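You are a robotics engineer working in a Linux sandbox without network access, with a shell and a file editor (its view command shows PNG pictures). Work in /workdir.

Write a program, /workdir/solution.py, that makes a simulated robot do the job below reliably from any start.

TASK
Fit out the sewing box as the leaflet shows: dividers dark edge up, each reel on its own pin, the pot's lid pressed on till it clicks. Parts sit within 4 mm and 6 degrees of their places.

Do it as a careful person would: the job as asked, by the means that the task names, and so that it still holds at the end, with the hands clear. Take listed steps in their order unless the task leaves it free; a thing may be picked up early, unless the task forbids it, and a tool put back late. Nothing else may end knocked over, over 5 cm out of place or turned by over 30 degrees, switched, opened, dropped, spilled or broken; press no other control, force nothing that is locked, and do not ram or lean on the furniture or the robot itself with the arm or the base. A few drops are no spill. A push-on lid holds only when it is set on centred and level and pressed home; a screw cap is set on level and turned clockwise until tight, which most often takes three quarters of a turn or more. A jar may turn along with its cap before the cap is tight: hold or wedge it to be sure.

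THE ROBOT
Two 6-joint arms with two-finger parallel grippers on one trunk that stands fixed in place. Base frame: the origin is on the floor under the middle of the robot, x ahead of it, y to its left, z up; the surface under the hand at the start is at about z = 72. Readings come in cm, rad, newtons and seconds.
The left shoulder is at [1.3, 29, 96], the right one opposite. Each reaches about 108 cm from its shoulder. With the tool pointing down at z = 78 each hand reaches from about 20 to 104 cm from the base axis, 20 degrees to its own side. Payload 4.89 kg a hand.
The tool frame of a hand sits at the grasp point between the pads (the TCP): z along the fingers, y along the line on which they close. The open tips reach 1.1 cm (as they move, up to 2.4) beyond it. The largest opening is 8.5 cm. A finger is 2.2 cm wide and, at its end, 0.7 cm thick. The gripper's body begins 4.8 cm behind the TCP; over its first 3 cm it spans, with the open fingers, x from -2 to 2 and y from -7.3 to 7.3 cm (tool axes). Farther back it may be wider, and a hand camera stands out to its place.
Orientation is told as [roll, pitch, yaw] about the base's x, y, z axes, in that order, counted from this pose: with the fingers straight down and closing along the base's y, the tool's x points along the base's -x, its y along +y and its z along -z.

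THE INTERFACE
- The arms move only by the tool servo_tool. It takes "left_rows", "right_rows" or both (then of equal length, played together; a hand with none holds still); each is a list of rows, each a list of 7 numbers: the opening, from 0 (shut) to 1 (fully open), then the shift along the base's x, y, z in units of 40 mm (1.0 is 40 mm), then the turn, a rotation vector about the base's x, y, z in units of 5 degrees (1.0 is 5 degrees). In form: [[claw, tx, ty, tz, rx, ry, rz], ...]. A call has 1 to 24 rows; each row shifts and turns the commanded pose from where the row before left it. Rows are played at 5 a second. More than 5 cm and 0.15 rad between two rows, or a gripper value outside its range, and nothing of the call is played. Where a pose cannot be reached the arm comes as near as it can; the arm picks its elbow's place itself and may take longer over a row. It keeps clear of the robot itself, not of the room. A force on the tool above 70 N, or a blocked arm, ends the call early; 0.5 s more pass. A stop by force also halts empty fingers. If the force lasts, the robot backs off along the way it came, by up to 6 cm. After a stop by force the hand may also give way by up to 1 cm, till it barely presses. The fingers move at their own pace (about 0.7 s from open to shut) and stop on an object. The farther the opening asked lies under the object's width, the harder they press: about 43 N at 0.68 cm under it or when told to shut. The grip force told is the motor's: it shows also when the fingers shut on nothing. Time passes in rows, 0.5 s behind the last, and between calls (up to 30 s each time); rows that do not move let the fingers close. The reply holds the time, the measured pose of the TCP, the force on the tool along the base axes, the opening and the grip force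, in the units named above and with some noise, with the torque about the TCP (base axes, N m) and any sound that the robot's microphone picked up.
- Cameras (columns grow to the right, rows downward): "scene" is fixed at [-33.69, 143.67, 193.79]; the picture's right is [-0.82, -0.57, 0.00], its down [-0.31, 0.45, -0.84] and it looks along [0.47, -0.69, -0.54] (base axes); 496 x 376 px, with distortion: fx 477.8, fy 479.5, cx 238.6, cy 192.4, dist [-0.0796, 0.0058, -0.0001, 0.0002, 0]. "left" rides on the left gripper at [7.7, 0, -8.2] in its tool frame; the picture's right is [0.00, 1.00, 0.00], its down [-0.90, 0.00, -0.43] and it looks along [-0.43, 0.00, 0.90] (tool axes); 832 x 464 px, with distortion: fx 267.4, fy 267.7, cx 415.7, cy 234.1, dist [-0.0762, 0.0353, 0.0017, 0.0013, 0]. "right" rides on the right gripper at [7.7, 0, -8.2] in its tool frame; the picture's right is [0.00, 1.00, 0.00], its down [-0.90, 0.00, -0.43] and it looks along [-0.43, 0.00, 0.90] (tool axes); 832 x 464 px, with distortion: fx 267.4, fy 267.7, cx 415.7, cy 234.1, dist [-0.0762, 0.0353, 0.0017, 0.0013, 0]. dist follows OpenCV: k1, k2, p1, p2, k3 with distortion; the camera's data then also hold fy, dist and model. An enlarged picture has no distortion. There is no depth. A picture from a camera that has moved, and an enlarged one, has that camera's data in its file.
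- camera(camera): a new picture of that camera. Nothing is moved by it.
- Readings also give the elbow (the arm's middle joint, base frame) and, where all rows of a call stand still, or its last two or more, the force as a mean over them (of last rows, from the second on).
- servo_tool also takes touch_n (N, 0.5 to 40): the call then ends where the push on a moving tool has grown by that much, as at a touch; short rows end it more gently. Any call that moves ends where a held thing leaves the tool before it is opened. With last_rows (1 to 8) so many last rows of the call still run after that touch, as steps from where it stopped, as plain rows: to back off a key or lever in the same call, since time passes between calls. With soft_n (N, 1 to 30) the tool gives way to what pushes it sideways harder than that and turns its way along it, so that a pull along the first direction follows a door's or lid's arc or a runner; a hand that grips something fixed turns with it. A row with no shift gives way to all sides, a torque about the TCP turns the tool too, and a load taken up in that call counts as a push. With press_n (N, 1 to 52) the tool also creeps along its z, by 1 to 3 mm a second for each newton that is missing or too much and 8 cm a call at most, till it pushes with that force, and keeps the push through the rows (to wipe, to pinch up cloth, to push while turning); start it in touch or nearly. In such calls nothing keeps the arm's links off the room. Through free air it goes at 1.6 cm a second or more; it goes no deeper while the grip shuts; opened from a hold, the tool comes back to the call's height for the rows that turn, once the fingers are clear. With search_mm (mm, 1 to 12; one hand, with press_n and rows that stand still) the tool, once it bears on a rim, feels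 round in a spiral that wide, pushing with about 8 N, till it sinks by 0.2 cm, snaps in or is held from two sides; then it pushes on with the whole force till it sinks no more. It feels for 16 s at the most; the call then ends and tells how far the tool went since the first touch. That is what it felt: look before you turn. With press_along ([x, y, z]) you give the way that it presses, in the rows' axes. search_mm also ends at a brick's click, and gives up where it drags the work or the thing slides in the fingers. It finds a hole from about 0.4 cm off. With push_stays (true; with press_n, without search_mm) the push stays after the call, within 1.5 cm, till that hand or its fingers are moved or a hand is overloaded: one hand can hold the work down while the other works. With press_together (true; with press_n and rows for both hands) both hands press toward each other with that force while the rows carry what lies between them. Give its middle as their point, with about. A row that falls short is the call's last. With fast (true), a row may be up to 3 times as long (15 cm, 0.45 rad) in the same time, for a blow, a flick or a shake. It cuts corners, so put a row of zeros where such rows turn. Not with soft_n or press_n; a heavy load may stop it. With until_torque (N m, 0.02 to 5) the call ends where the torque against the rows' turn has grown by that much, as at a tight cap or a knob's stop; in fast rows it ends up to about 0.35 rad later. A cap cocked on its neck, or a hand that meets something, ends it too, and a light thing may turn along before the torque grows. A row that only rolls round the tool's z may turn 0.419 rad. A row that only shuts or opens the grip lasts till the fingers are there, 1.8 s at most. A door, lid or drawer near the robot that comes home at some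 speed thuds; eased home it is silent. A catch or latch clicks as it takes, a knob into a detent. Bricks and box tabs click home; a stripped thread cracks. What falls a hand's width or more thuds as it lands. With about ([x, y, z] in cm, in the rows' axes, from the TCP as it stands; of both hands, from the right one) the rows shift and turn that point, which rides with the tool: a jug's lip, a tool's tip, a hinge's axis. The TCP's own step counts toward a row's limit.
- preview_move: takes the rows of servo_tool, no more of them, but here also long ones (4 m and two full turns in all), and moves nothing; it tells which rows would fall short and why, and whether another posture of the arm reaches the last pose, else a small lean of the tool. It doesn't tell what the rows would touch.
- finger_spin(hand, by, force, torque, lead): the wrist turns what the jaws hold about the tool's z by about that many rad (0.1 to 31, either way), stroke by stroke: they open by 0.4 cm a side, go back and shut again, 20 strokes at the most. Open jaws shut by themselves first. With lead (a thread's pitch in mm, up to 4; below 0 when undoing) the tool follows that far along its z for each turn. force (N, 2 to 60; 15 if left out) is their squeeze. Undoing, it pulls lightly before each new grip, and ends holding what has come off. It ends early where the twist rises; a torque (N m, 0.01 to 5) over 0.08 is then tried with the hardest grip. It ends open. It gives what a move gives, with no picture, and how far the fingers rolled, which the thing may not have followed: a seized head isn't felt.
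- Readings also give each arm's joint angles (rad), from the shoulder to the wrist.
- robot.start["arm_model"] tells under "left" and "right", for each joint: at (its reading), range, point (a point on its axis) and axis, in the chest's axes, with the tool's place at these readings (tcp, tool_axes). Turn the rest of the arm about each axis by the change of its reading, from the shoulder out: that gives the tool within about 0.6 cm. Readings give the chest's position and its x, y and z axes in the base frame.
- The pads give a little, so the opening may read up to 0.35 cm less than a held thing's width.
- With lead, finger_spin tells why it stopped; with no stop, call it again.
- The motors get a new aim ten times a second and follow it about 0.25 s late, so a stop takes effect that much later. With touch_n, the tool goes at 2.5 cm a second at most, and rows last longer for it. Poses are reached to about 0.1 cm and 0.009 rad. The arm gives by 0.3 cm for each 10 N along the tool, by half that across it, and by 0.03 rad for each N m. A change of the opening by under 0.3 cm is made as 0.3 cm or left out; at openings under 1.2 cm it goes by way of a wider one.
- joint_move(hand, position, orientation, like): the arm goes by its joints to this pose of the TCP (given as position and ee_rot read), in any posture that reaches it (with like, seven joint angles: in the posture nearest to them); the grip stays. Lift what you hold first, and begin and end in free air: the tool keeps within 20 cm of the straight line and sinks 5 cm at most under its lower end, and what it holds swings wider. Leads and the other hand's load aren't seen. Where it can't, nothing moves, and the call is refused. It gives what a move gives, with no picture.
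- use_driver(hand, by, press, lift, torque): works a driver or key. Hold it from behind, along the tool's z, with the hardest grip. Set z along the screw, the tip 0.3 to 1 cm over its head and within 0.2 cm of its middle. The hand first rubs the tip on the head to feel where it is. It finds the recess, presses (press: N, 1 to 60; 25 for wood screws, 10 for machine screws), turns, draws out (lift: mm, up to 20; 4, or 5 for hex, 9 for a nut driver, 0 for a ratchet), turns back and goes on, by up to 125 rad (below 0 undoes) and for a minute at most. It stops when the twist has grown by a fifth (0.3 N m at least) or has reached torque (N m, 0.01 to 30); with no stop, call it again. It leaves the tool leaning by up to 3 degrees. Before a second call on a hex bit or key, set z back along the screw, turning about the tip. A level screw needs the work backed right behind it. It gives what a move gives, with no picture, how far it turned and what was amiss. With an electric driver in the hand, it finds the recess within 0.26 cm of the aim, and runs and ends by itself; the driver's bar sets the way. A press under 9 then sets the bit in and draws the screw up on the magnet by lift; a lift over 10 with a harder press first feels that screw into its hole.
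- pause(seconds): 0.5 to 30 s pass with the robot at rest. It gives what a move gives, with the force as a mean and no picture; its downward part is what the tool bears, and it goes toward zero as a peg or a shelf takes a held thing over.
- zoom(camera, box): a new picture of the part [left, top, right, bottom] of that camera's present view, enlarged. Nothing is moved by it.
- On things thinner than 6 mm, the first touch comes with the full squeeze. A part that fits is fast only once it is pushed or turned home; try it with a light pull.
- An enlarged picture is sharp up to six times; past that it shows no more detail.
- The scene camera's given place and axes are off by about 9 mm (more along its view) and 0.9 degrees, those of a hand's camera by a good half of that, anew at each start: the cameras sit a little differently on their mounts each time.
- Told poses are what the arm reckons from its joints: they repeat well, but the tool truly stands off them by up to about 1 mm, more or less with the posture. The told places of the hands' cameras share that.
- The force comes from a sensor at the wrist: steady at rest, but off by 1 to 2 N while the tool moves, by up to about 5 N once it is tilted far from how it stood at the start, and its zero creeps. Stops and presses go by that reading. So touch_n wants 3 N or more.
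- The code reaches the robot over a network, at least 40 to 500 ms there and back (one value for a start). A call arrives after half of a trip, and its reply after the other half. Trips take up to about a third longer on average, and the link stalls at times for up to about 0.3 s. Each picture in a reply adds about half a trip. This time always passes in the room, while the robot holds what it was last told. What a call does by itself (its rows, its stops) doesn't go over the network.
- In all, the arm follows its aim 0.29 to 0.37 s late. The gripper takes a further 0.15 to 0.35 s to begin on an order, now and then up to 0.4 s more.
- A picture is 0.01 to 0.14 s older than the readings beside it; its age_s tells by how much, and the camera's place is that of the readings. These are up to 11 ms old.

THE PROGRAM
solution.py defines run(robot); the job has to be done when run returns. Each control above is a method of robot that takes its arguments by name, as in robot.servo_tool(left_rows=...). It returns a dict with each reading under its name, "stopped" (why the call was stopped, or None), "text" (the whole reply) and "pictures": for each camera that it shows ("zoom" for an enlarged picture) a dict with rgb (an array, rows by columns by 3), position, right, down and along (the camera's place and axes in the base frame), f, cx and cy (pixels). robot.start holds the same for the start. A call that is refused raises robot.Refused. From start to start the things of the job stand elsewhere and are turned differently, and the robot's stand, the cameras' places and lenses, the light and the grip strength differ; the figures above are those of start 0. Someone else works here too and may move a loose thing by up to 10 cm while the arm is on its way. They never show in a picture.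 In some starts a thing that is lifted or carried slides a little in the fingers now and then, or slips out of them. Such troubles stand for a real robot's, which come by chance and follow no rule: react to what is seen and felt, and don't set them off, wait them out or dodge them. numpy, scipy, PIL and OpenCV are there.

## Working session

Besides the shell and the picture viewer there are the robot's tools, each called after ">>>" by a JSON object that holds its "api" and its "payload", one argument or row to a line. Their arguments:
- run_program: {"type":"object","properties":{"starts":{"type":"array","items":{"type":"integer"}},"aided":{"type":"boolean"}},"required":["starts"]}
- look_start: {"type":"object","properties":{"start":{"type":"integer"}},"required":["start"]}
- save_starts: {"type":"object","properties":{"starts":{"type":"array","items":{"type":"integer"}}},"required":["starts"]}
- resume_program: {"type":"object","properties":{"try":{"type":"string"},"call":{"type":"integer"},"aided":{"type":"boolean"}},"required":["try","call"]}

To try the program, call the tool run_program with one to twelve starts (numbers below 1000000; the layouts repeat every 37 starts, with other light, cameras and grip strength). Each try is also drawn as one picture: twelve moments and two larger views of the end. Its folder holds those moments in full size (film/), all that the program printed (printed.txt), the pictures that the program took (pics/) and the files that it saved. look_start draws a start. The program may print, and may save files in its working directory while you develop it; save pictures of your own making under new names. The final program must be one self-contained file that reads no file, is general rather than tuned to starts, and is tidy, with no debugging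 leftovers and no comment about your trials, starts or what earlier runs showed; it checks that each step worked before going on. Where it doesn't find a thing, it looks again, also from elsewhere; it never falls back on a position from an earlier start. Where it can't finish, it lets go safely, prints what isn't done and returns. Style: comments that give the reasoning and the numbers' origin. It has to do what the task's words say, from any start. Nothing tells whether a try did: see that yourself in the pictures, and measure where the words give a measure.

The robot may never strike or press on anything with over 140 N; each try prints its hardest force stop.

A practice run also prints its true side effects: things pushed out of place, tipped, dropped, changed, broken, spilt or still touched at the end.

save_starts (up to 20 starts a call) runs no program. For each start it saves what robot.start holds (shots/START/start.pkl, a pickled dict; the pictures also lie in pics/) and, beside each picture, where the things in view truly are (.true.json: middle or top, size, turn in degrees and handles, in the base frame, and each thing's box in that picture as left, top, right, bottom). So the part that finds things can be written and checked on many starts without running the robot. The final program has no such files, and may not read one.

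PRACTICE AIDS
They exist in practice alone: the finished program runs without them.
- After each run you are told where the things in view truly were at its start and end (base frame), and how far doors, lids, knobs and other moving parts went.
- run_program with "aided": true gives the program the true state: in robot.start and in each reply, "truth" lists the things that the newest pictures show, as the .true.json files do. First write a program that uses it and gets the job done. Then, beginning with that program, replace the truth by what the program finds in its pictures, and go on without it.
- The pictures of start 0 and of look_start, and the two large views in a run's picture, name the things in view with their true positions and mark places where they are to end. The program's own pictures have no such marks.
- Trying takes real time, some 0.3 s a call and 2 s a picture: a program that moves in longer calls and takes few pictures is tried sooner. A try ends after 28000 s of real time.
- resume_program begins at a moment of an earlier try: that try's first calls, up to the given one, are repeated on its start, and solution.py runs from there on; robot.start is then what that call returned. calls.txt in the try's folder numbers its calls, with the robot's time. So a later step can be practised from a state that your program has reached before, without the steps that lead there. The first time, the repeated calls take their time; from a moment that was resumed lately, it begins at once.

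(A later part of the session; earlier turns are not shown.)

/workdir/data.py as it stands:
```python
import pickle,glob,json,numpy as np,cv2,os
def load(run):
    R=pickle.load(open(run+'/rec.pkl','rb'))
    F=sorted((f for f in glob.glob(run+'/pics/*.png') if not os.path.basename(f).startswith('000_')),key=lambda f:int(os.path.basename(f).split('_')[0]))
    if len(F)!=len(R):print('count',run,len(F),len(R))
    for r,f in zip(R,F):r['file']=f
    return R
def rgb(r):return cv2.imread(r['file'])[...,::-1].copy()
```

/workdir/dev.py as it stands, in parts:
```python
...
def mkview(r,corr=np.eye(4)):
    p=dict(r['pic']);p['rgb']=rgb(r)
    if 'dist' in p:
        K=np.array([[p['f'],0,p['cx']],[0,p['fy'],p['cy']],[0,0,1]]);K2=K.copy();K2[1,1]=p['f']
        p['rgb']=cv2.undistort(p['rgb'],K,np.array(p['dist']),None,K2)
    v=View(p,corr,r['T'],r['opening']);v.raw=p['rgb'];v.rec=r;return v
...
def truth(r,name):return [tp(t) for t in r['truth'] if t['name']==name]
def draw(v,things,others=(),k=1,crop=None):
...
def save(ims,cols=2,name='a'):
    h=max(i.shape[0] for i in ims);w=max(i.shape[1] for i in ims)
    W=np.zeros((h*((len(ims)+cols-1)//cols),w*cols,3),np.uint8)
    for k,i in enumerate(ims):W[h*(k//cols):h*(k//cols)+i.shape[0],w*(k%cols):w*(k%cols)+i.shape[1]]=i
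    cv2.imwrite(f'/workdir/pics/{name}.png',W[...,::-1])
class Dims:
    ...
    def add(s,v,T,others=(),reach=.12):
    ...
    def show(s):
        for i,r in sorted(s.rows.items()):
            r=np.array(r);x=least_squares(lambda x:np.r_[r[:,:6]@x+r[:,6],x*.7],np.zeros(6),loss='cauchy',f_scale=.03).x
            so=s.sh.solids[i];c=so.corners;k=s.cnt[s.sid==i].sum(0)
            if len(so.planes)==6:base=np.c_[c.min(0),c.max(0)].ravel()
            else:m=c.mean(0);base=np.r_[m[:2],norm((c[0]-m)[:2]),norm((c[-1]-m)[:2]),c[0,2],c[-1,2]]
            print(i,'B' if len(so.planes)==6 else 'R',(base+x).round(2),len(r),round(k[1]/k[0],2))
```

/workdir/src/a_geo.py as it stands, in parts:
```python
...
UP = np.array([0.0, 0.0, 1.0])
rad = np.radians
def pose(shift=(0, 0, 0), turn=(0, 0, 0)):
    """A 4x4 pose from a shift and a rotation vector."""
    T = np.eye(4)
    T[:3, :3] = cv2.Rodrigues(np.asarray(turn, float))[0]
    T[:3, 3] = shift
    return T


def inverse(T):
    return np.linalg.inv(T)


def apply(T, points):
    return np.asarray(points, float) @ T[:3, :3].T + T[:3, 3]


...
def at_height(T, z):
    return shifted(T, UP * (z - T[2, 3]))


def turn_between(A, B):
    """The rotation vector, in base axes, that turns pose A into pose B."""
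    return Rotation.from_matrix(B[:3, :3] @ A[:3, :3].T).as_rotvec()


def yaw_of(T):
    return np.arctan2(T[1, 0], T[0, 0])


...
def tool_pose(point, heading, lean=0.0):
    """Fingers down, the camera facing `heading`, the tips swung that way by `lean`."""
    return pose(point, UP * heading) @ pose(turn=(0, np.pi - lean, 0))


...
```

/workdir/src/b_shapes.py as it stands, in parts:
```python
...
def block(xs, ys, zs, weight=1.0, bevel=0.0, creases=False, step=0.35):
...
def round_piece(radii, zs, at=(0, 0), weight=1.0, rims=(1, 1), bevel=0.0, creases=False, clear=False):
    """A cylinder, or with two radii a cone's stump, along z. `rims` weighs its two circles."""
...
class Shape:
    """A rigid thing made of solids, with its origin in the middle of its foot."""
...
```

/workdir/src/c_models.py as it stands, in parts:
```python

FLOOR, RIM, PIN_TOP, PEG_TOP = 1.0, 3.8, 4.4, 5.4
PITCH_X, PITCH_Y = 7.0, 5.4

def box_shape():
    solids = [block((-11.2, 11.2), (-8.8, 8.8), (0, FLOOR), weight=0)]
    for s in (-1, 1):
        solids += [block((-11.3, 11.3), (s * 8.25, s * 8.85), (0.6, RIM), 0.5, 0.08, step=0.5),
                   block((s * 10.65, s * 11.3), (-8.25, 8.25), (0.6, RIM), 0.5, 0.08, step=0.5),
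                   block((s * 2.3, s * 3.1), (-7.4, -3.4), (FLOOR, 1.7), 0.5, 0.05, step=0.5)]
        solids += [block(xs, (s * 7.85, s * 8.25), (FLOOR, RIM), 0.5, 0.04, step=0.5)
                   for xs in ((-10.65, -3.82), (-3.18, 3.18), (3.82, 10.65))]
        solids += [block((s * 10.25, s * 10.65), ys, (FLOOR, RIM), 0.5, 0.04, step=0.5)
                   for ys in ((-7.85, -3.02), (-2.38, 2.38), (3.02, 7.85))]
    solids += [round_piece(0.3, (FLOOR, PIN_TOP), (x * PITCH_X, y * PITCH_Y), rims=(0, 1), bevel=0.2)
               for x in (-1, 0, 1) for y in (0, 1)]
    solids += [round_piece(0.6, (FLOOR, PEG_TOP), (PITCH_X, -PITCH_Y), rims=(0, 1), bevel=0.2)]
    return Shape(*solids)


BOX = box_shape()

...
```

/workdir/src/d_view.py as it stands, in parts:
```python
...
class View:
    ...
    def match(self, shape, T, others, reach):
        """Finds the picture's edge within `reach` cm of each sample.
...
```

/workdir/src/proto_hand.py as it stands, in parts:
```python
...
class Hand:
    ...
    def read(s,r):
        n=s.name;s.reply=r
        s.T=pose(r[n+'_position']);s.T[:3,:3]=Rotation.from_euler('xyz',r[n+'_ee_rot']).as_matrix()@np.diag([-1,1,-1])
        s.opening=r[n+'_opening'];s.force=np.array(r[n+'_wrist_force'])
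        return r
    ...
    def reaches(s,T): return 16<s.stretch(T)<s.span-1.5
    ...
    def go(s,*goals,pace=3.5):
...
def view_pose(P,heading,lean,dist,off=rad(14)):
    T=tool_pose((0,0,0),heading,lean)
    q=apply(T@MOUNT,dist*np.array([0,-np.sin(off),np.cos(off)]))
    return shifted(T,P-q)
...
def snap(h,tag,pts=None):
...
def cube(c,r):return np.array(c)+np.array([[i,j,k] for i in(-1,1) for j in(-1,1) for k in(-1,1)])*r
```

View /workdir/start0/pics/000_left.png

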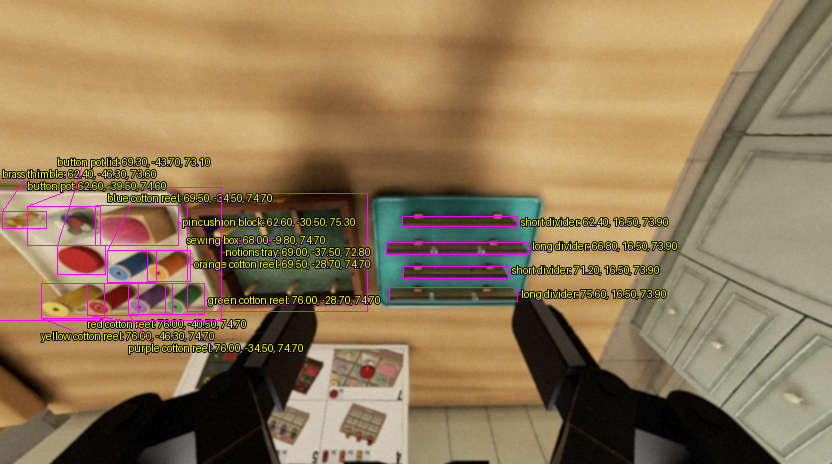

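```bash
cd /workdir && cat > t.py <<'E'
from dev import *
R=load('runs/007_start2')
g=lambda tag,k=0:rgb([r for r in R if r['tag']==tag][k])[::-1,::-1]
save([g('survey'),g('calz'),g('trayz'),g('trayz',1),g('prez long divider'),g('overz long divider',1),g('overz short divider',1),g('endz')])
E
python t.py
```

```text
(no output)
```

View /workdir/pics/a.png

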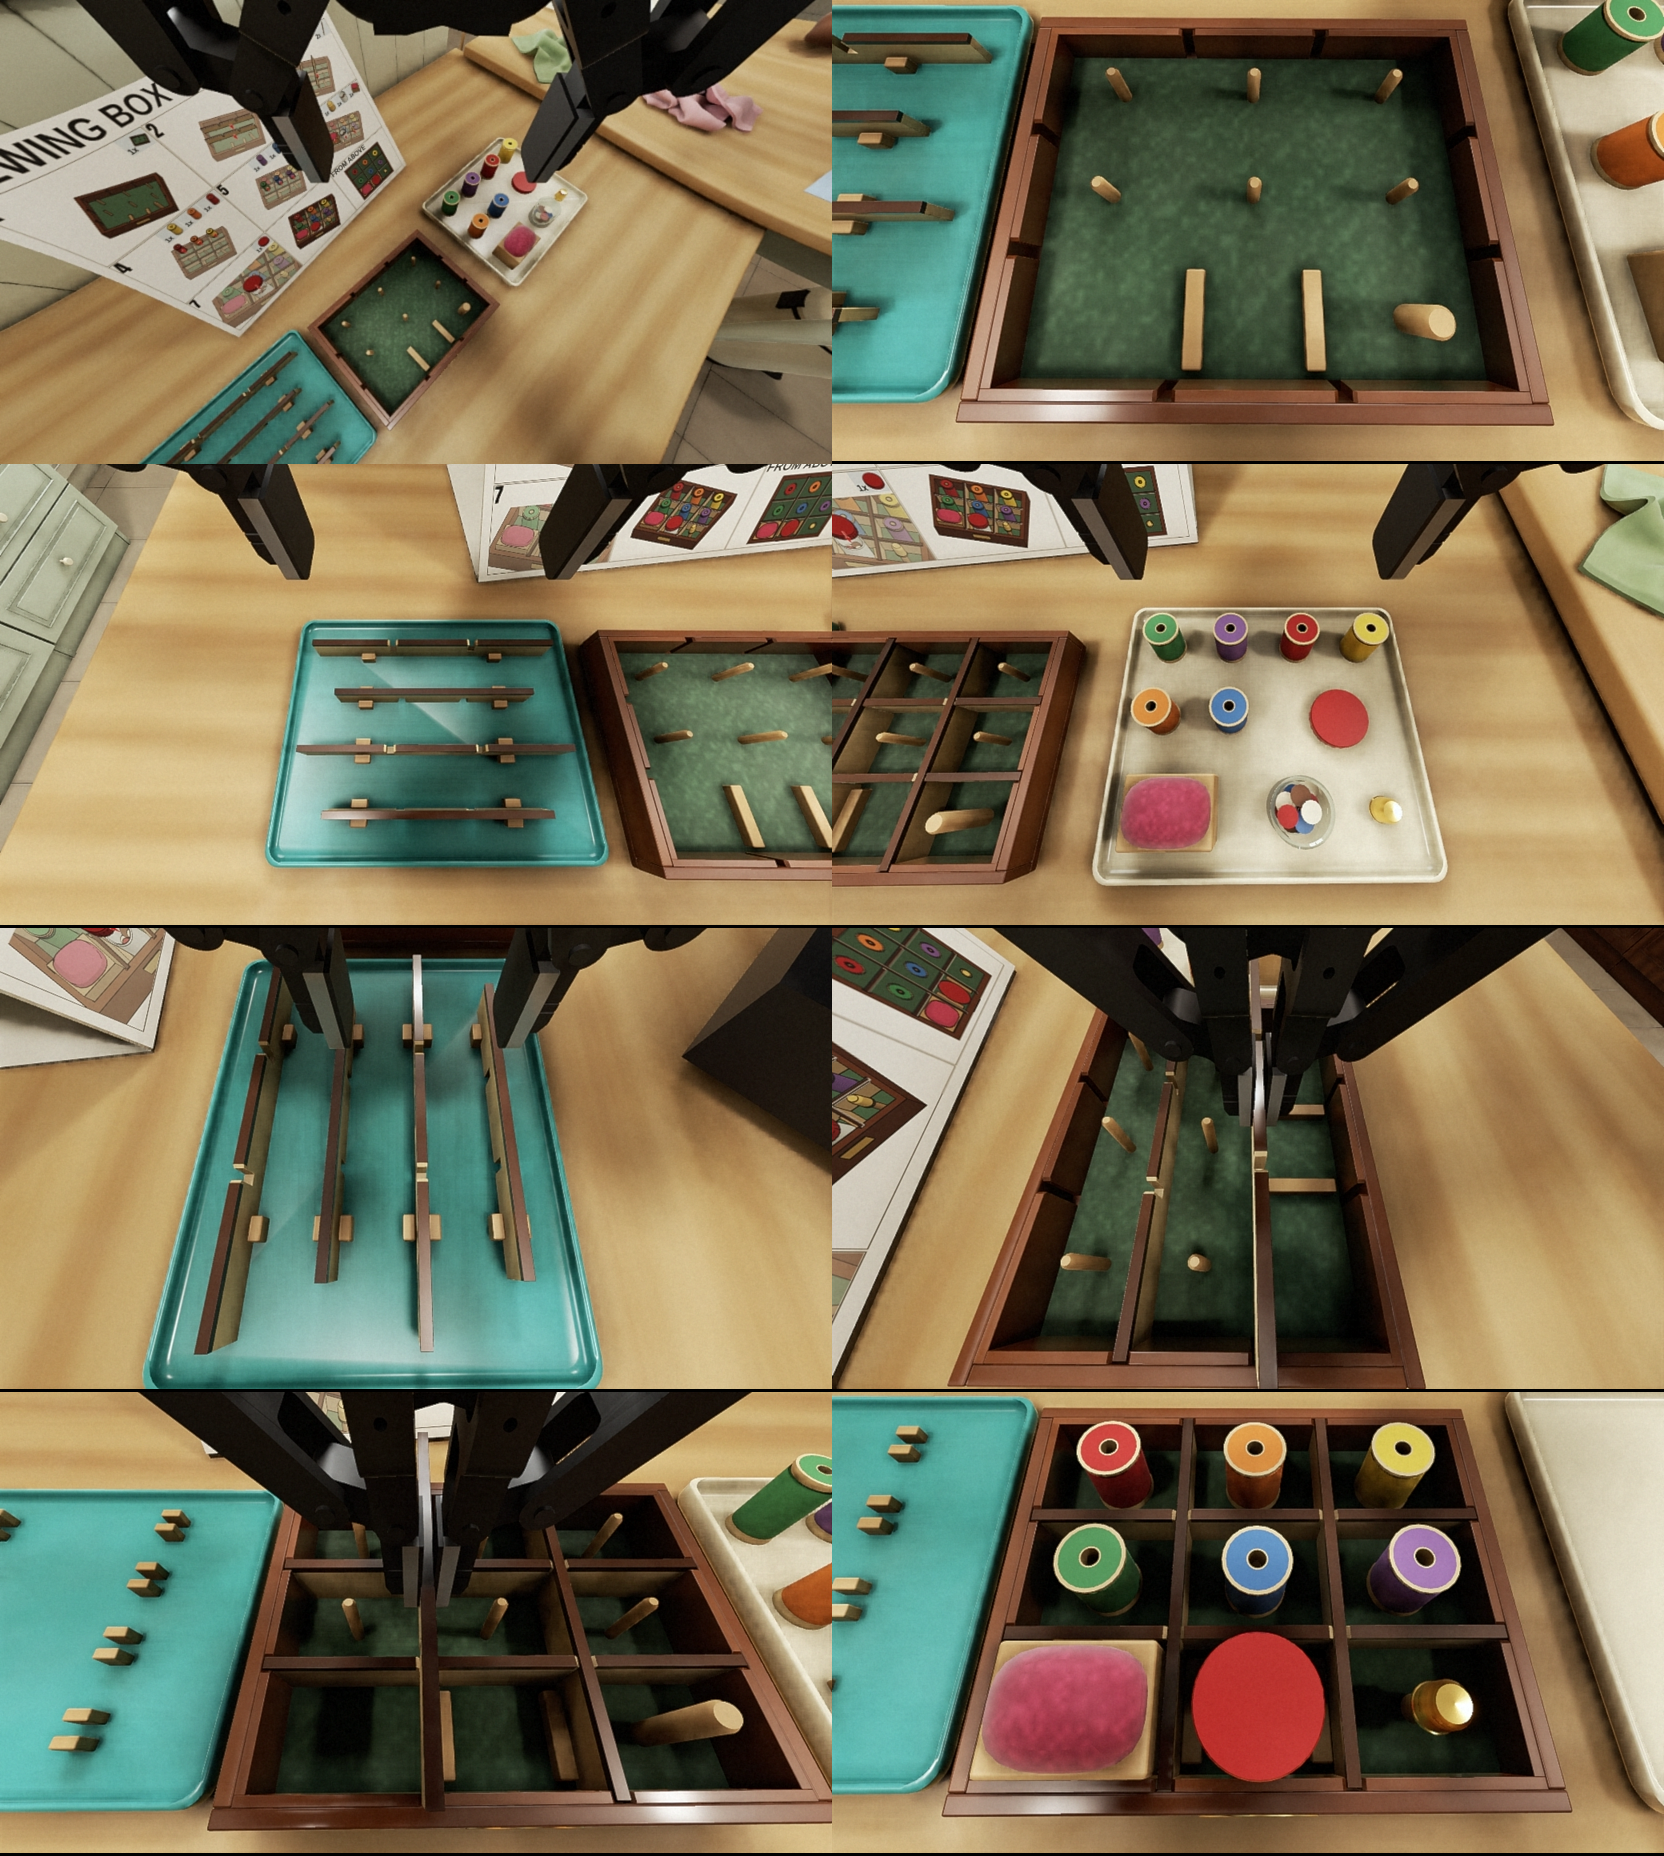

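```bash
cd /workdir && cat > src/study.py <<'E'
def tp(t):return pose([*t['centre'][:2],t['foot_top_z'][0]],UP*rad(t['yaw']))
def run(robot):
    H=[Hand(robot,n) for n in('left','right')]
    park=lambda h:h.go(at_height(h.T,max(h.T[2,3],100)),tool_pose((46,np.sign(h.base[1])*50,108),0))
    for h in H:h.go(at_height(h.T,108))
    TR=list(robot.start['truth'])
    for h in H:
        park(h);TR+=snap(h,'survey')['truth']
    B=tp([t for t in TR if t['name']=='sewing box'][-1]);fw=yaw_of(B)+np.pi/2
    h=H[0]
    def see(tag,P,hd,ln,ds,r):
        T=view_pose(P,fw+rad(hd),rad(ln),ds)
        if not h.reaches(T):print('no',tag);return
        h.go(at_height(h.T,max(h.T[2,3],84)),at_height(T,max(T[2,3],84)),T);h.robot.pause(seconds=.5)
        return snap(h,tag,cube(P,r))
    for hd,ln,ds in((0,0,24),(0,25,22),(60,15,25),(90,0,26),(0,-15,24),(-60,15,25),(-90,0,26)):
        see('calz',apply(B,(0,0,2.5)),hd,ln,ds,(10,10,2))
    for p,hd in(((-10.5,2.7,3.8),90),((3.5,-8,3.8),0),((10.5,2.7,3.8),-90)):
        for ln in(11,-20):see('groove',apply(B,p),hd,ln,19,1)
    see('corner',apply(B,(-11,-8.5,2)),0,-25,20,2.5)
    see('rail',apply(B,(4,-5.4,2)),0,-20,20,3)
    TR=see('trayz',apply(B,(-27,2,1)),0,0,28,(11,11,1))['truth']
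    for n,L,x in(('long divider',10.5,3.5),('short divider',8.1,2.7)):
        X=tp(min([t for t in TR if t['name']==n],key=lambda t:apply(inverse(B),t['centre'])[1]))
        see('end '+n,apply(X,(L,0,1.4)),0,-30,20,1.5)
        see('notch '+n,apply(X,(x,0,1.4)),0,-30,20,1.5)
        see('endon '+n,apply(X,(-L,0,1.4)),-90,-30,20,1.5)
    TR=see('trayz',apply(B,(27,2,1)),0,0,28,(11,11,1))['truth']
    for n,ht in(('orange cotton reel',4.4),('pincushion block',5.6),('button pot',4.2),('brass thimble',2.2),('button pot lid',1.1)):
        X=tp([t for t in TR if t['name']==n][0])
        for ln in(11,-30):see('part '+n,apply(X,(0,0,ht/2)),0,ln,22,max(ht/2,2))
E
cat src/a_geo.py src/proto_hand.py src/study.py > solution.py
sed -i 's/FLOOR, RIM, PIN_TOP, PEG_TOP = 1.0, 3.8, 4.4, 5.4/FLOOR, RIM, PIN_TOP, PEG_TOP = 1.0, 3.8, 4.35, 5.35/; s/(FLOOR, 1.7)/(FLOOR, 1.85)/' src/c_models.py
cat > t.py <<'E'
from dev import *
CAL=pickle.load(open('cal.pkl','rb'))
for (s,h),(C,B) in CAL.items():
  R=load(f'runs/007_start{s}')
  for tag in ('calz',):
    D=[]
    for r in R:
        if r['hand']==h and r['tag']==tag:
            v=mkview(r,C);T,sh=fit([v],BOX,B,[1,1,1,.03,.03,.03],reaches=(.2,.12,.08,.08))
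            P,N,M,W,I=v.match(BOX,T,(),.08);k=np.isfinite(M)
            D.append((v.camera,apply(inverse(T),P[k]),N[k]@v.camera[:3,:3]))
    def res(x,intr):
        o=[]
        for cam,P,N in D:
            q=apply(inverse(cam@pose(x[6:9],x[9:12]))@B@pose(x[:3],x[3:6]),P)
            if intr:
                n=q[:,:2]/q[:,2:];r2=(n**2).sum(1)[:,None]
                n=n*(1+x[12]+x[15]*r2*(intr>1))+x[13:15];q=np.c_[n*q[:,2:],q[:,2]]
            o.append((q*N).sum(1))
        return np.concatenate(o)
    for intr in(0,1,2):
        f=least_squares(res,np.zeros(16),args=(intr,),loss='cauchy',f_scale=.03,x_scale='jac')
        print(s,h,intr,len(D),round(f.cost,3),f.x[12:]*[100,267,267,1],(B@pose(f.x[:3],f.x[3:6]))[2,3].round(2),np.degrees(yaw_of(B)+f.x[5]).round(2))
E
python t.py
```

```text
1 left 0 8 1.818 [0. 0. 0. 0.] 71.95 -90.24
1 left 1 8 1.78 [-0.218 -0.165 -1.838  0.   ] 71.97 -90.26
1 left 2 8 1.779 [-0.168 -0.124 -2.126  0.002] 71.97 -90.26
1 right 0 9 2.054 [0. 0. 0. 0.] 71.99 -90.37
1 right 1 9 1.988 [-0.357  0.044 -2.241  0.   ] 72.0 -90.31
1 right 2 9 1.987 [-0.318  0.04  -2.405  0.001] 72.0 -90.32
2 left 0 8 1.815 [0. 0. 0. 0.] 71.99 -45.53
2 left 1 8 1.699 [-0.7    0.31  -2.712  0.   ] 72.01 -45.46
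2 left 2 8 1.694 [-0.563  0.277 -3.307  0.004] 72.0 -45.47
4 right 0 9 1.84 [0. 0. 0. 0.] 72.03 -134.79
4 right 1 9 1.769 [-0.5   -0.121 -2.079  0.   ] 72.05 -134.78
4 right 2 9 1.767 [-0.573 -0.122 -1.706 -0.002] 72.05 -134.78
8 left 0 7 1.689 [0. 0. 0. 0.] 72.02 -90.39
8 left 1 7 1.575 [-0.725 -0.255 -3.607  0.   ] 72.08 -90.45
8 left 2 7 1.57 [-0.595 -0.264 -4.378  0.006] 72.08 -90.44
8 right 0 7 1.618 [0. 0. 0. 0.] 72.08 -90.34
8 right 1 7 1.561 [-0.503  0.103 -2.348  0.   ] 72.11 -90.36
8 right 2 7 1.555 [-0.355  0.172 -3.223  0.005] 72.11 -90.36
24 left 0 5 1.12 [0. 0. 0. 0.] 72.2 -90.09
24 left 1 5 1.096 [-0.133 -0.409 -1.765  0.   ] 72.21 -90.13
24 left 2 5 1.096 [-0.116 -0.403 -1.87   0.001] 72.21 -90.13
24 right 0 8 1.862 [0. 0. 0. 0.] 71.84 -90.58
24 right 1 8 1.813 [-0.487 -0.207 -1.982  0.   ] 71.87 -90.53
24 right 2 8 1.811 [-0.415 -0.214 -2.385  0.003] 71.87 -90.53
36 left 0 8 1.807 [0. 0. 0. 0.] 71.99 -46.71
36 left 1 8 1.752 [-0.335 -0.447 -1.978  0.   ] 72.0 -46.67
36 left 2 8 1.748 [-0.206 -0.424 -2.508  0.004] 72.0 -46.67
```

>>> {"api": "run_program", "payload": {
  "starts": [2],
  "aided": true
}}

```text
start 2: the program ran to its end; ended at 183 s after 106 calls; force stops 0; side effects: none; picture: runs/008_start2/film.png
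truly, at the start (base frame, cm): sewing box middle [43.7, 51.9, 74.7], turned -45.0 degrees; long divider middle [25.0, 69.5, 73.9], turned -45.0 degrees; short divider middle [21.8, 66.4, 73.9], turned -45.0 degrees; long divider middle [31.2, 75.7, 73.9], turned -45.0 degrees; short divider middle [28.1, 72.6, 73.9], turned -45.0 degrees; red cotton reel middle [71.8, 35.7, 74.7], turned -45.0 degrees; orange cotton reel middle [58.8, 39.5, 74.7], turned -45.0 degrees; yellow cotton reel middle [75.9, 31.6, 74.7], turned -45.0 degrees; green cotton reel middle [63.4, 44.1, 74.7], turned -45.0 degrees; blue cotton reel middle [62.9, 35.4, 74.7], turned -45.0 degrees; purple cotton reel middle [67.5, 40.0, 74.7], turned -45.0 degrees; pincushion block middle [55.2, 33.3, 75.3], turned -45.0 degrees; button pot middle [61.6, 26.9, 74.6], turned -45.0 degrees; brass thimble middle [66.3, 22.0, 73.6], turned -45.0 degrees; button pot lid middle [69.3, 28.7, 73.1], turned -45.0 degrees; divider tray middle [26.5, 71.1, 72.8], turned -45.0 degrees
truly, at the end (base frame, cm): sewing box middle [43.7, 51.9, 74.7], turned -45.0 degrees; long divider middle [25.0, 69.5, 73.9], turned -45.0 degrees; short divider middle [21.8, 66.4, 73.9], turned -45.0 degrees; long divider middle [31.2, 75.7, 73.9], turned -45.0 degrees; short divider middle [28.1, 72.6, 73.9], turned -45.0 degrees; red cotton reel middle [71.8, 35.7, 74.7], turned -45.0 degrees; orange cotton reel middle [58.8, 39.5, 74.7], turned -45.0 degrees; yellow cotton reel middle [75.9, 31.6, 74.7], turned -45.0 degrees; green cotton reel middle [63.4, 44.1, 74.7], turned -45.0 degrees; blue cotton reel middle [62.9, 35.4, 74.7], turned -45.0 degrees; purple cotton reel middle [67.5, 40.0, 74.7], turned -45.0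 degrees; pincushion block middle [55.2, 33.3, 75.3], turned -45.0 degrees; button pot middle [61.6, 26.9, 74.6], turned -45.0 degrees; brass thimble middle [66.3, 22.0, 73.6], turned -45.0 degrees; button pot lid middle [69.3, 28.7, 73.1], turned -45.0 degrees; notions tray middle [64.7, 32.9, 72.8], turned -45.0 degrees
```

```bash
cd /workdir && cat > t.py <<'E'
from dev import *
R=load('runs/008_start2');print([r['tag'] for r in R])
g=lambda r:(255*(rgb(r)[::-1,::-1,:][:,136:-136]/255.)**.7).astype(np.uint8)
save([g(r) for r in R if r['tag'].split()[0] in('groove','corner','rail')],3)
save([g(r) for r in R if r['tag'].split()[0] in('end','notch','endon')],3,'b')
save([g(r)[:,50:-50] for r in R if r['tag'].split()[0] in('part',)],4,'c')
E
python t.py
```

```text
['survey', 'survey', 'calz', 'calz', 'calz', 'calz', 'calz', 'calz', 'calz', 'groove', 'groove', 'groove', 'groove', 'groove', 'groove', 'corner', 'rail', 'trayz', 'end long divider', 'notch long divider', 'endon long divider', 'end short divider', 'notch short divider', 'endon short divider', 'trayz', 'part orange cotton reel', 'part orange cotton reel', 'part pincushion block', 'part pincushion block', 'part button pot', 'part button pot', 'part brass thimble', 'part brass thimble', 'part button pot lid', 'part button pot lid']
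```

View /workdir/pics/a.png

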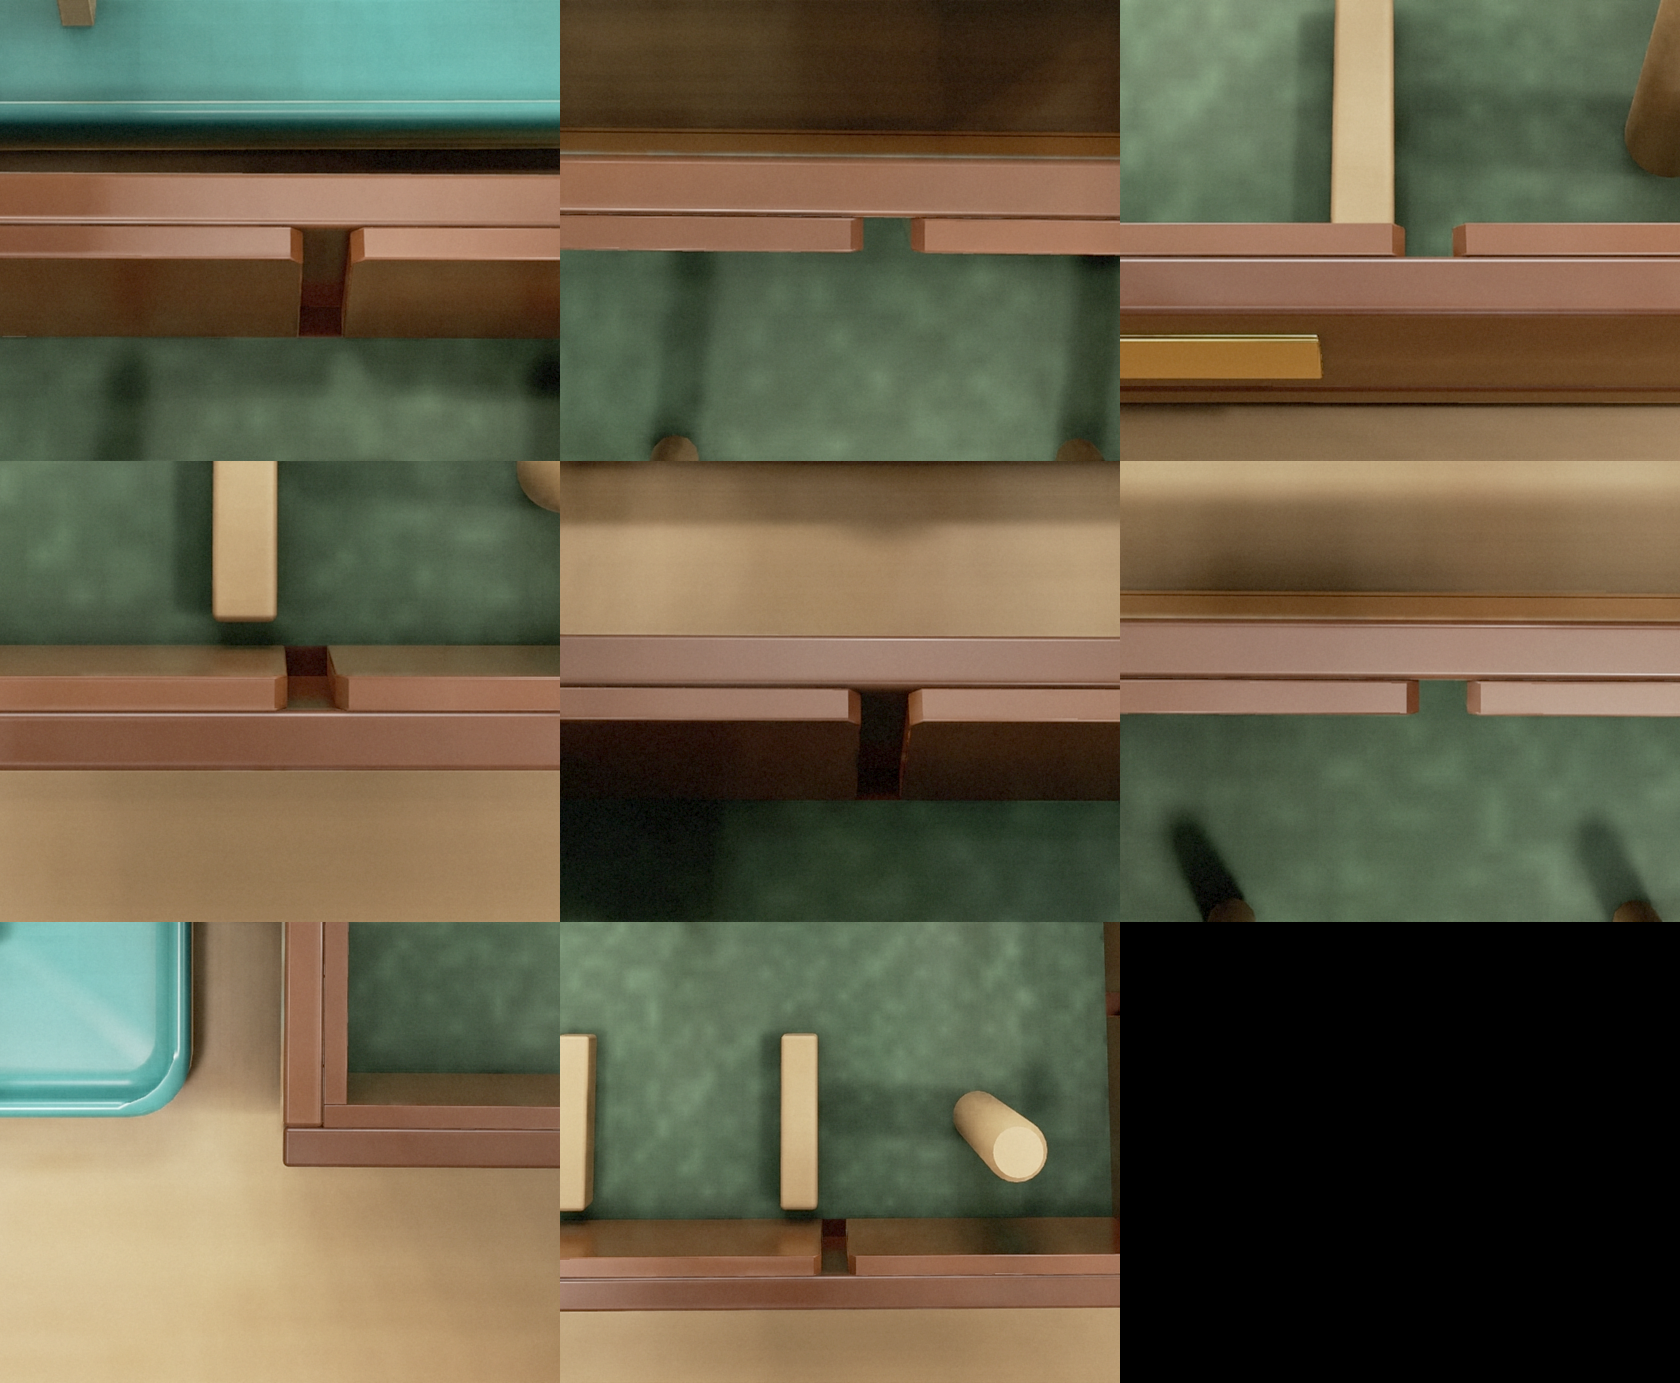

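View /workdir/pics/b.png

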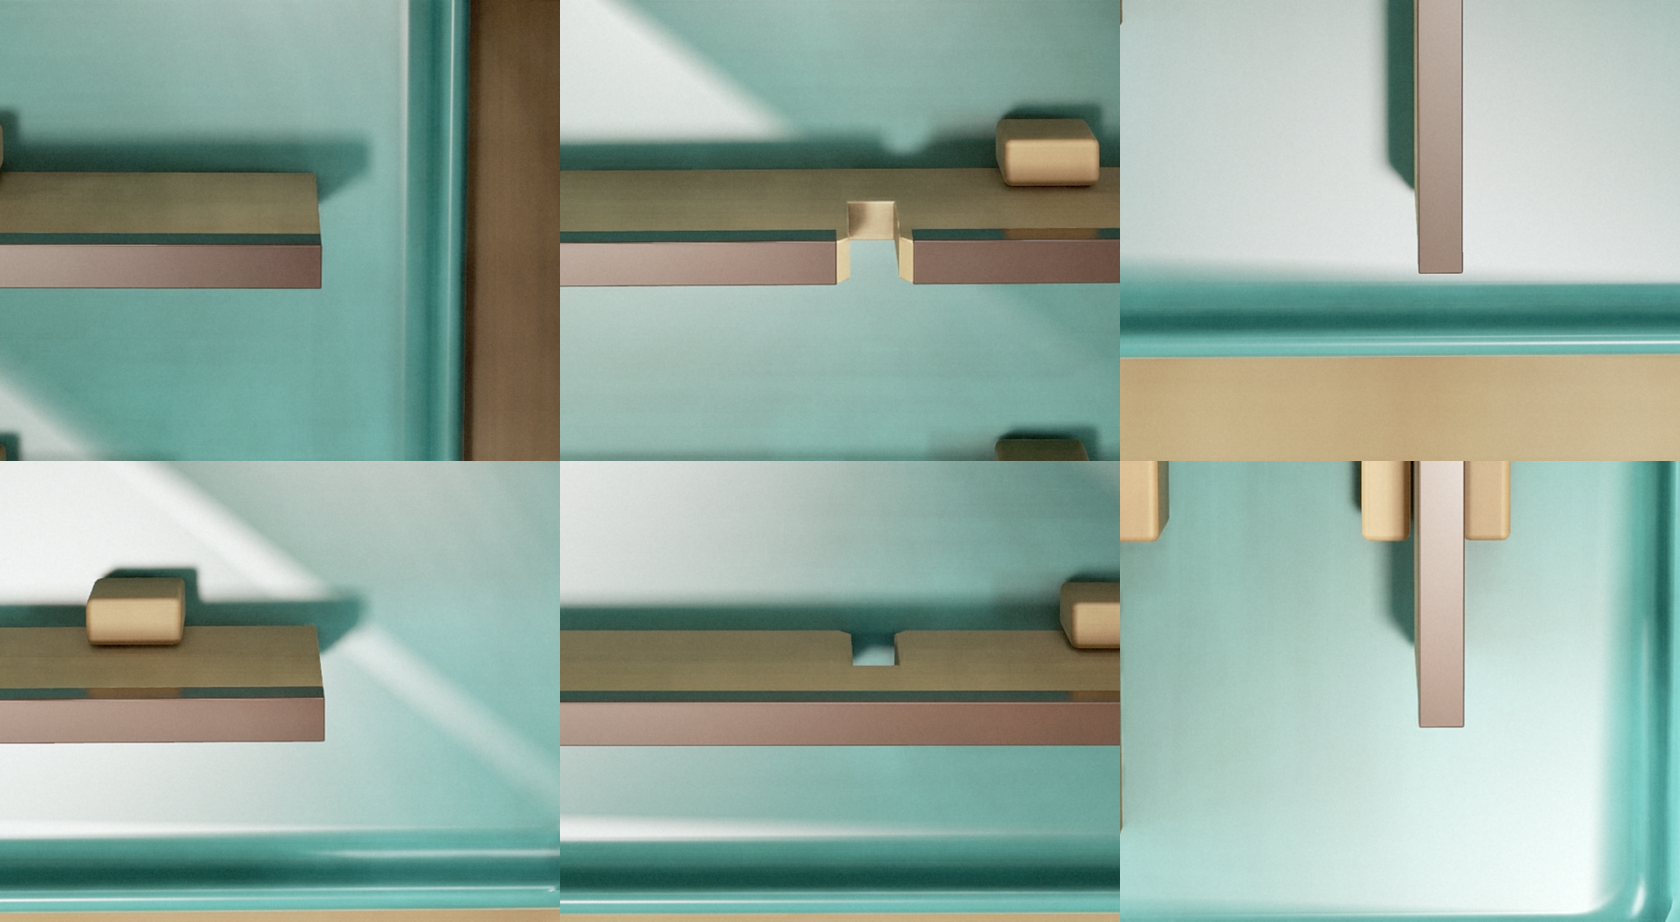

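View /workdir/pics/c.png

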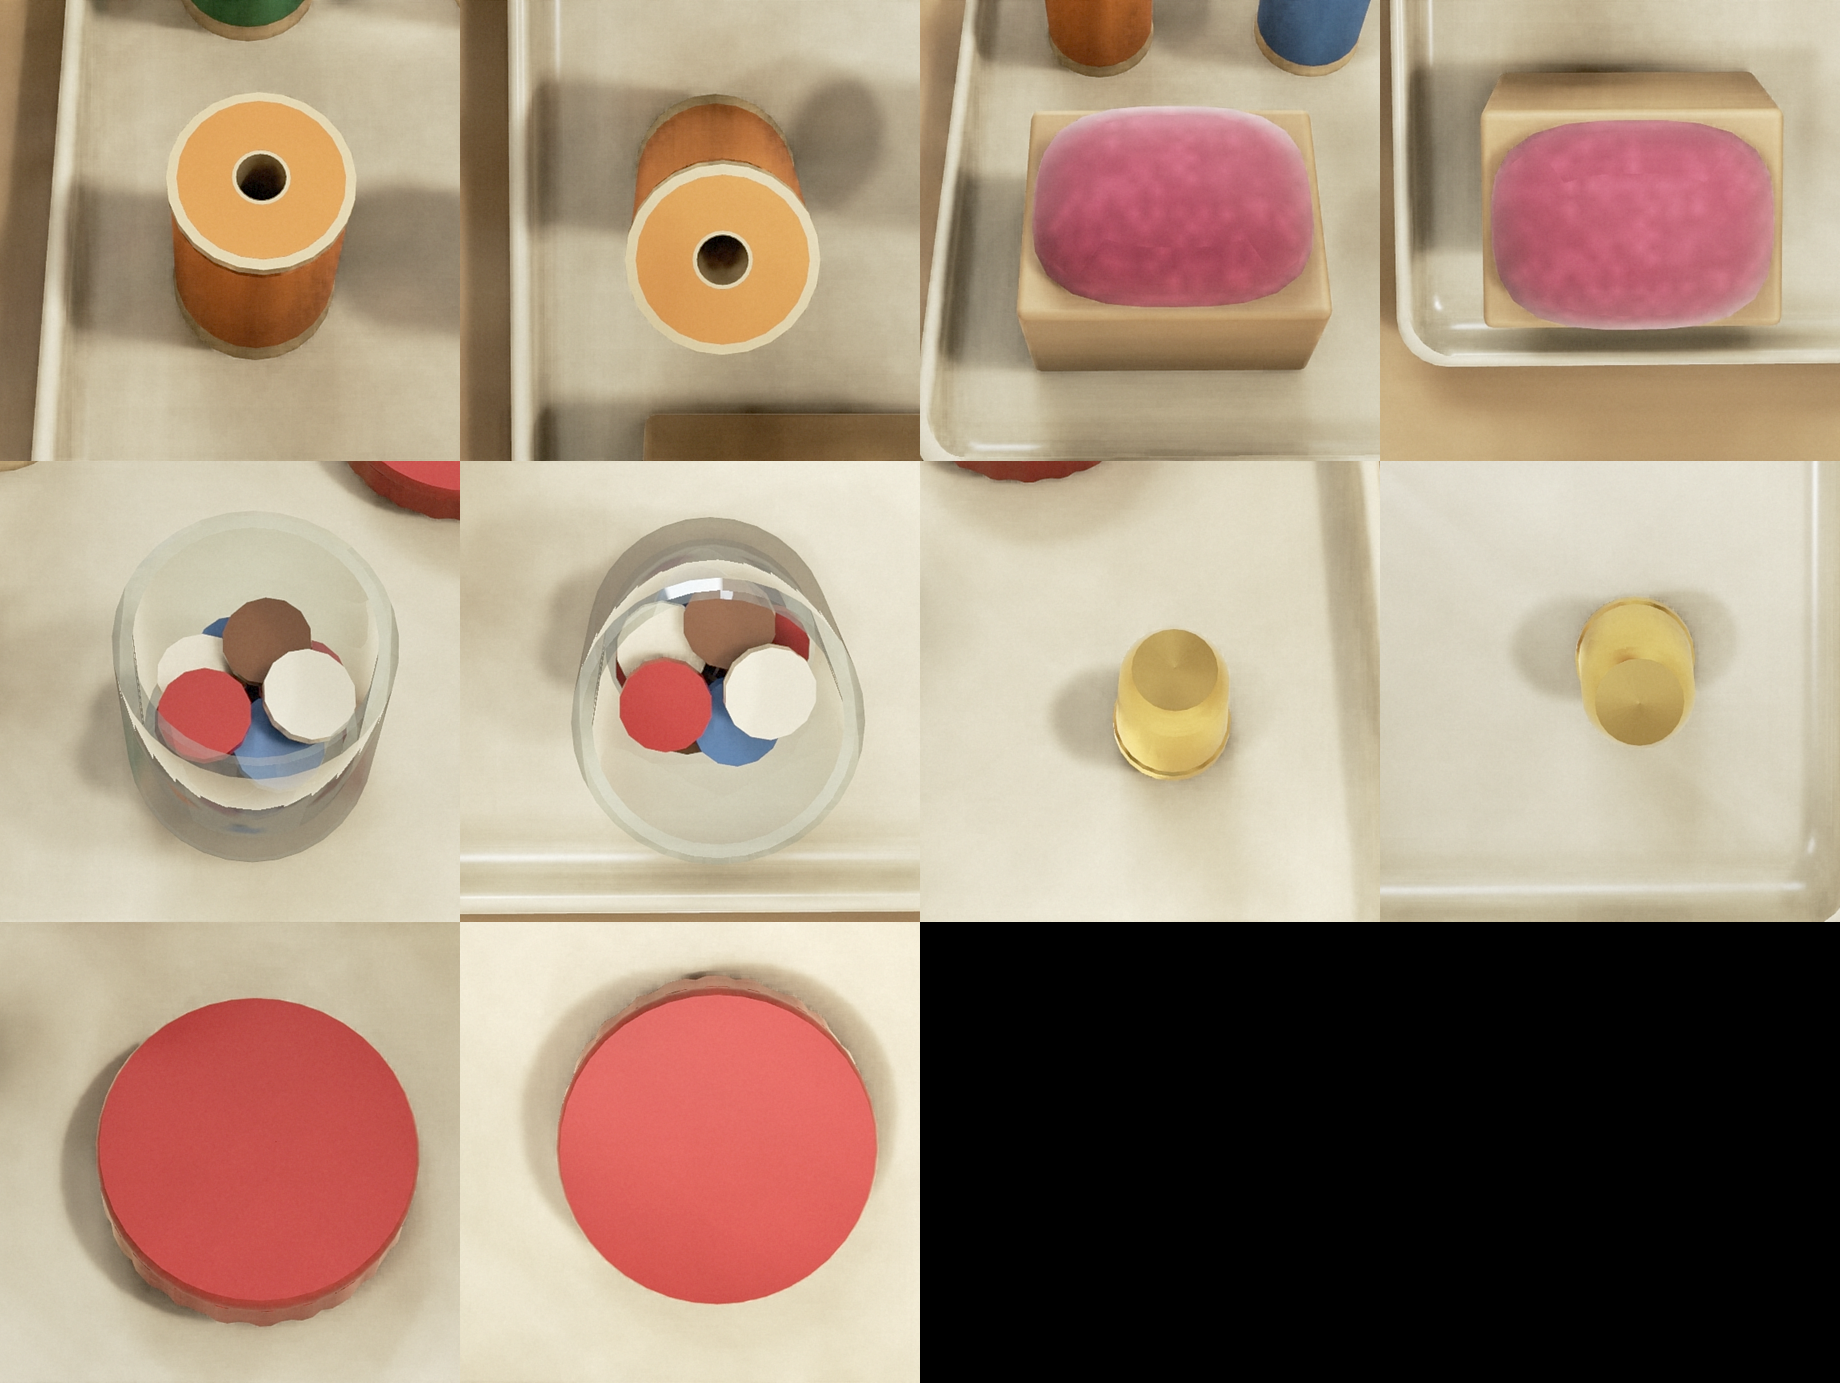

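```bash
cd /workdir && python - <<'E'
s=open('src/c_models.py').read()
a=s.index('def box_shape');b=s.index('BOX = box_shape')
s=s[:a]+'''def box_shape():
    solids = [block((-11.2, 11.2), (-8.8, 8.8), (0, FLOOR), weight=0)]
    for s in (-1, 1):
        solids += [block((-11.3, 11.3), (s * 8.2, s * 8.9), (0, RIM), 0.4, 0.1, step=0.5),
                   block((s * 10.6, s * 11.3), (-8.2, 8.2), (0, RIM), 0.4, 0.1, step=0.5),
                   block((s * 2.3, s * 3.1), (-7.4, -3.4), (FLOOR, 1.8), 0.5, 0.1, step=0.5)]
        solids += [block(xs, (s * 7.8, s * 8.2), (FLOOR, RIM), 0.6, creases=True, step=0.5)
                   for xs in ((-10.6, -3.79), (-3.21, 3.21), (3.79, 10.6))]
        solids += [block((s * 10.2, s * 10.6), ys, (FLOOR, RIM), 0.6, creases=True, step=0.5)
                   for ys in ((-7.8, -2.99), (-2.41, 2.41), (2.99, 7.8))]
    for x,y,r,top in [(x,y,.3,PIN_TOP) for x in (-1, 0, 1) for y in (0, 1)]+[(1,-1,.6,PEG_TOP)]:
        solids += [round_piece(r, (FLOOR, top-.3), (x * PITCH_X, y * PITCH_Y), rims=(0, 1)),
                   round_piece((r,r-.1), (top-.3,top), (x * PITCH_X, y * PITCH_Y),weight=0, rims=(0, 1))]
    return Shape(*solids)


'''+s[b:]
s=s.replace('4.35, 5.35','4.4, 5.4')
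open('src/c_models.py','w').write(s)
E
cat > cal.py <<'E'
from dev import *
CAL=pickle.load(open('cal.pkl','rb'));D=Dims(BOX)
for (s,h),(C,B) in CAL.items():
    R=load(f'runs/007_start{s}')
    V=[mkview(r,C) for r in R if r['hand']==h and r['tag']=='calz']
    B,sh=fit(V,BOX,B,[1,1,1,1e-3,1e-3,.03],reaches=(.15,.1,.08,.06,.06),mount_slack=[1,1,1,.02,.02,.02])
    CAL[s,h]=inverse(V[0].told)@V[0].camera,B;out=[]
    for v in V:
        T,_=fit([v],BOX,B,[1,1,1,.03,.03,.03],reaches=(.12,.08,.06,.06));D.add(v,T)
        out.append(np.r_[10*(apply(T,(0,0,3))-apply(B,(0,0,3))),1000*turn_between(B,T)])
    t=truth(V[0].rec,'sewing box')[0]
    print(s,h,round(sh,2),np.sqrt((np.array(out)**2).mean(0)).round(1),(B-t)[:3,3].round(2),np.degrees(yaw_of(B)-yaw_of(t)).round(2))
D.show();pickle.dump(CAL,open('cal.pkl','wb'))
C,B=CAL[2,'left'];ims=[]
for r in load('runs/008_start2'):
    if r['tag'] in('groove','corner','rail'):
        v=mkview(r,C);T,_=fit([v],BOX,B,[.1,.1,.05,.002,.002,.002],reaches=(.1,.06,.06));ims.append(draw(v,[(BOX,T)]))
save([ims[i] for i in(0,2,6,7)])
E
python cal.py
```

```text
1 left 0.86 [0.2 0.2 0.2 1.8 2.1 0.6] [-0.04  0.03 -0.04] -0.31
1 right 0.89 [0.1 0.2 0.2 1.5 1.3 0.6] [-0.07  0.05 -0.02] -0.37
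2 left 0.89 [0.1 0.  0.1 1.1 2.1 0.3] [-0.02  0.04  0.02] -0.49
4 right 0.9 [0.1 0.2 0.3 2.3 1.1 0.6] [ 0.01 -0.07  0.08] 0.38
8 left 0.87 [0.1 0.1 0.2 2.5 1.2 0.3] [0.08 0.01 0.04] -0.31
8 right 0.86 [0.1 0.1 0.1 2.3 1.3 0.6] [ 0.04 -0.05  0.12] -0.45
24 left 0.87 [0.1 0.1 0.1 1.4 1.8 0.3] [-0.03  0.04  0.17] 0.08
24 right 0.88 [0.1 0.2 0.2 2.1 2.2 0.4] [-0.03  0.05 -0.14] -0.3
36 left 0.88 [0.1 0.1 0.2 2.1 1.8 0.5] [ 0.06 -0.   -0.  ] 0.08
1 B [-11.29  11.28  -8.91  -8.19   0.35   3.81] 3360 0.71
2 B [-11.31 -10.56  -8.12   8.19   0.     3.81] 2113 0.84
3 B [-3.08 -2.28 -7.36 -3.41  1.59  1.86] 1356 0.71
4 B [-10.58  -3.79  -8.25  -7.8    0.99   3.79] 1935 0.85
5 B [-3.2   3.19 -8.22 -7.8   1.04  3.77] 2396 0.79
6 B [ 3.78 10.6  -8.27 -7.79  1.03  3.79] 1933 0.81
7 B [-10.42 -10.21  -7.82  -2.99   0.99   3.76] 1907 0.8
8 B [-10.62 -10.21  -2.41   2.41   0.99   3.75] 2576 0.79
9 B [-10.59 -10.21   2.99   7.78   0.98   3.77] 2529 0.72
10 B [-11.3   11.29   8.2    8.87   0.     3.82] 3341 0.94
11 B [10.54 11.31 -8.13  8.2   0.    3.79] 2012 0.85
12 B [ 2.27  3.09 -7.37 -3.41  1.58  1.85] 1364 0.74
13 B [-10.56  -3.78   7.8    7.95   1.02   3.78] 2604 0.86
14 B [-3.22  3.21  7.8   7.85  1.02  3.78] 3105 0.83
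15 B [ 3.78 10.67  7.8   7.95  1.03  3.78] 2603 0.8
16 B [10.2  10.46 -7.81 -2.99  1.01  3.76] 1950 0.78
17 B [10.2  10.6  -2.41  2.39  1.02  3.77] 2580 0.76
18 B [10.2  10.59  2.99  7.76  1.02  3.78] 2492 0.68
19 R [-7.    0.01  0.33  0.33  1.    4.12] 1384 0.89
20 R [-7.01 -0.01  0.3   0.22  4.1   4.38] 143 1.0
21 R [-6.99  5.41  0.33  0.33  1.    4.15] 1495 0.86
22 R [-7.    5.39  0.3   0.22  4.1   4.4 ] 218 1.0
23 R [0.   0.01 0.33 0.31 1.   4.13] 1459 0.86
24 R [0.   0.01 0.3  0.21 4.1  4.36] 133 1.0
25 R [0.   5.41 0.33 0.32 1.   4.13] 1490 0.88
26 R [0.   5.4  0.3  0.22 4.1  4.38] 168 1.0
27 R [7.01 0.   0.31 0.32 1.   4.15] 1360 0.84
28 R [ 7.   -0.01  0.3   0.2   4.1   4.41] 149 1.0
29 R [6.99 5.38 0.32 0.33 1.   4.2 ] 1496 0.85
30 R [7.   5.39 0.3  0.22 4.1  4.4 ] 218 1.0
31 R [ 7.   -5.4   0.6   0.61  1.    5.15] 1826 0.98
32 R [ 7.   -5.4   0.6   0.51  5.1   5.38] 217 1.0
```

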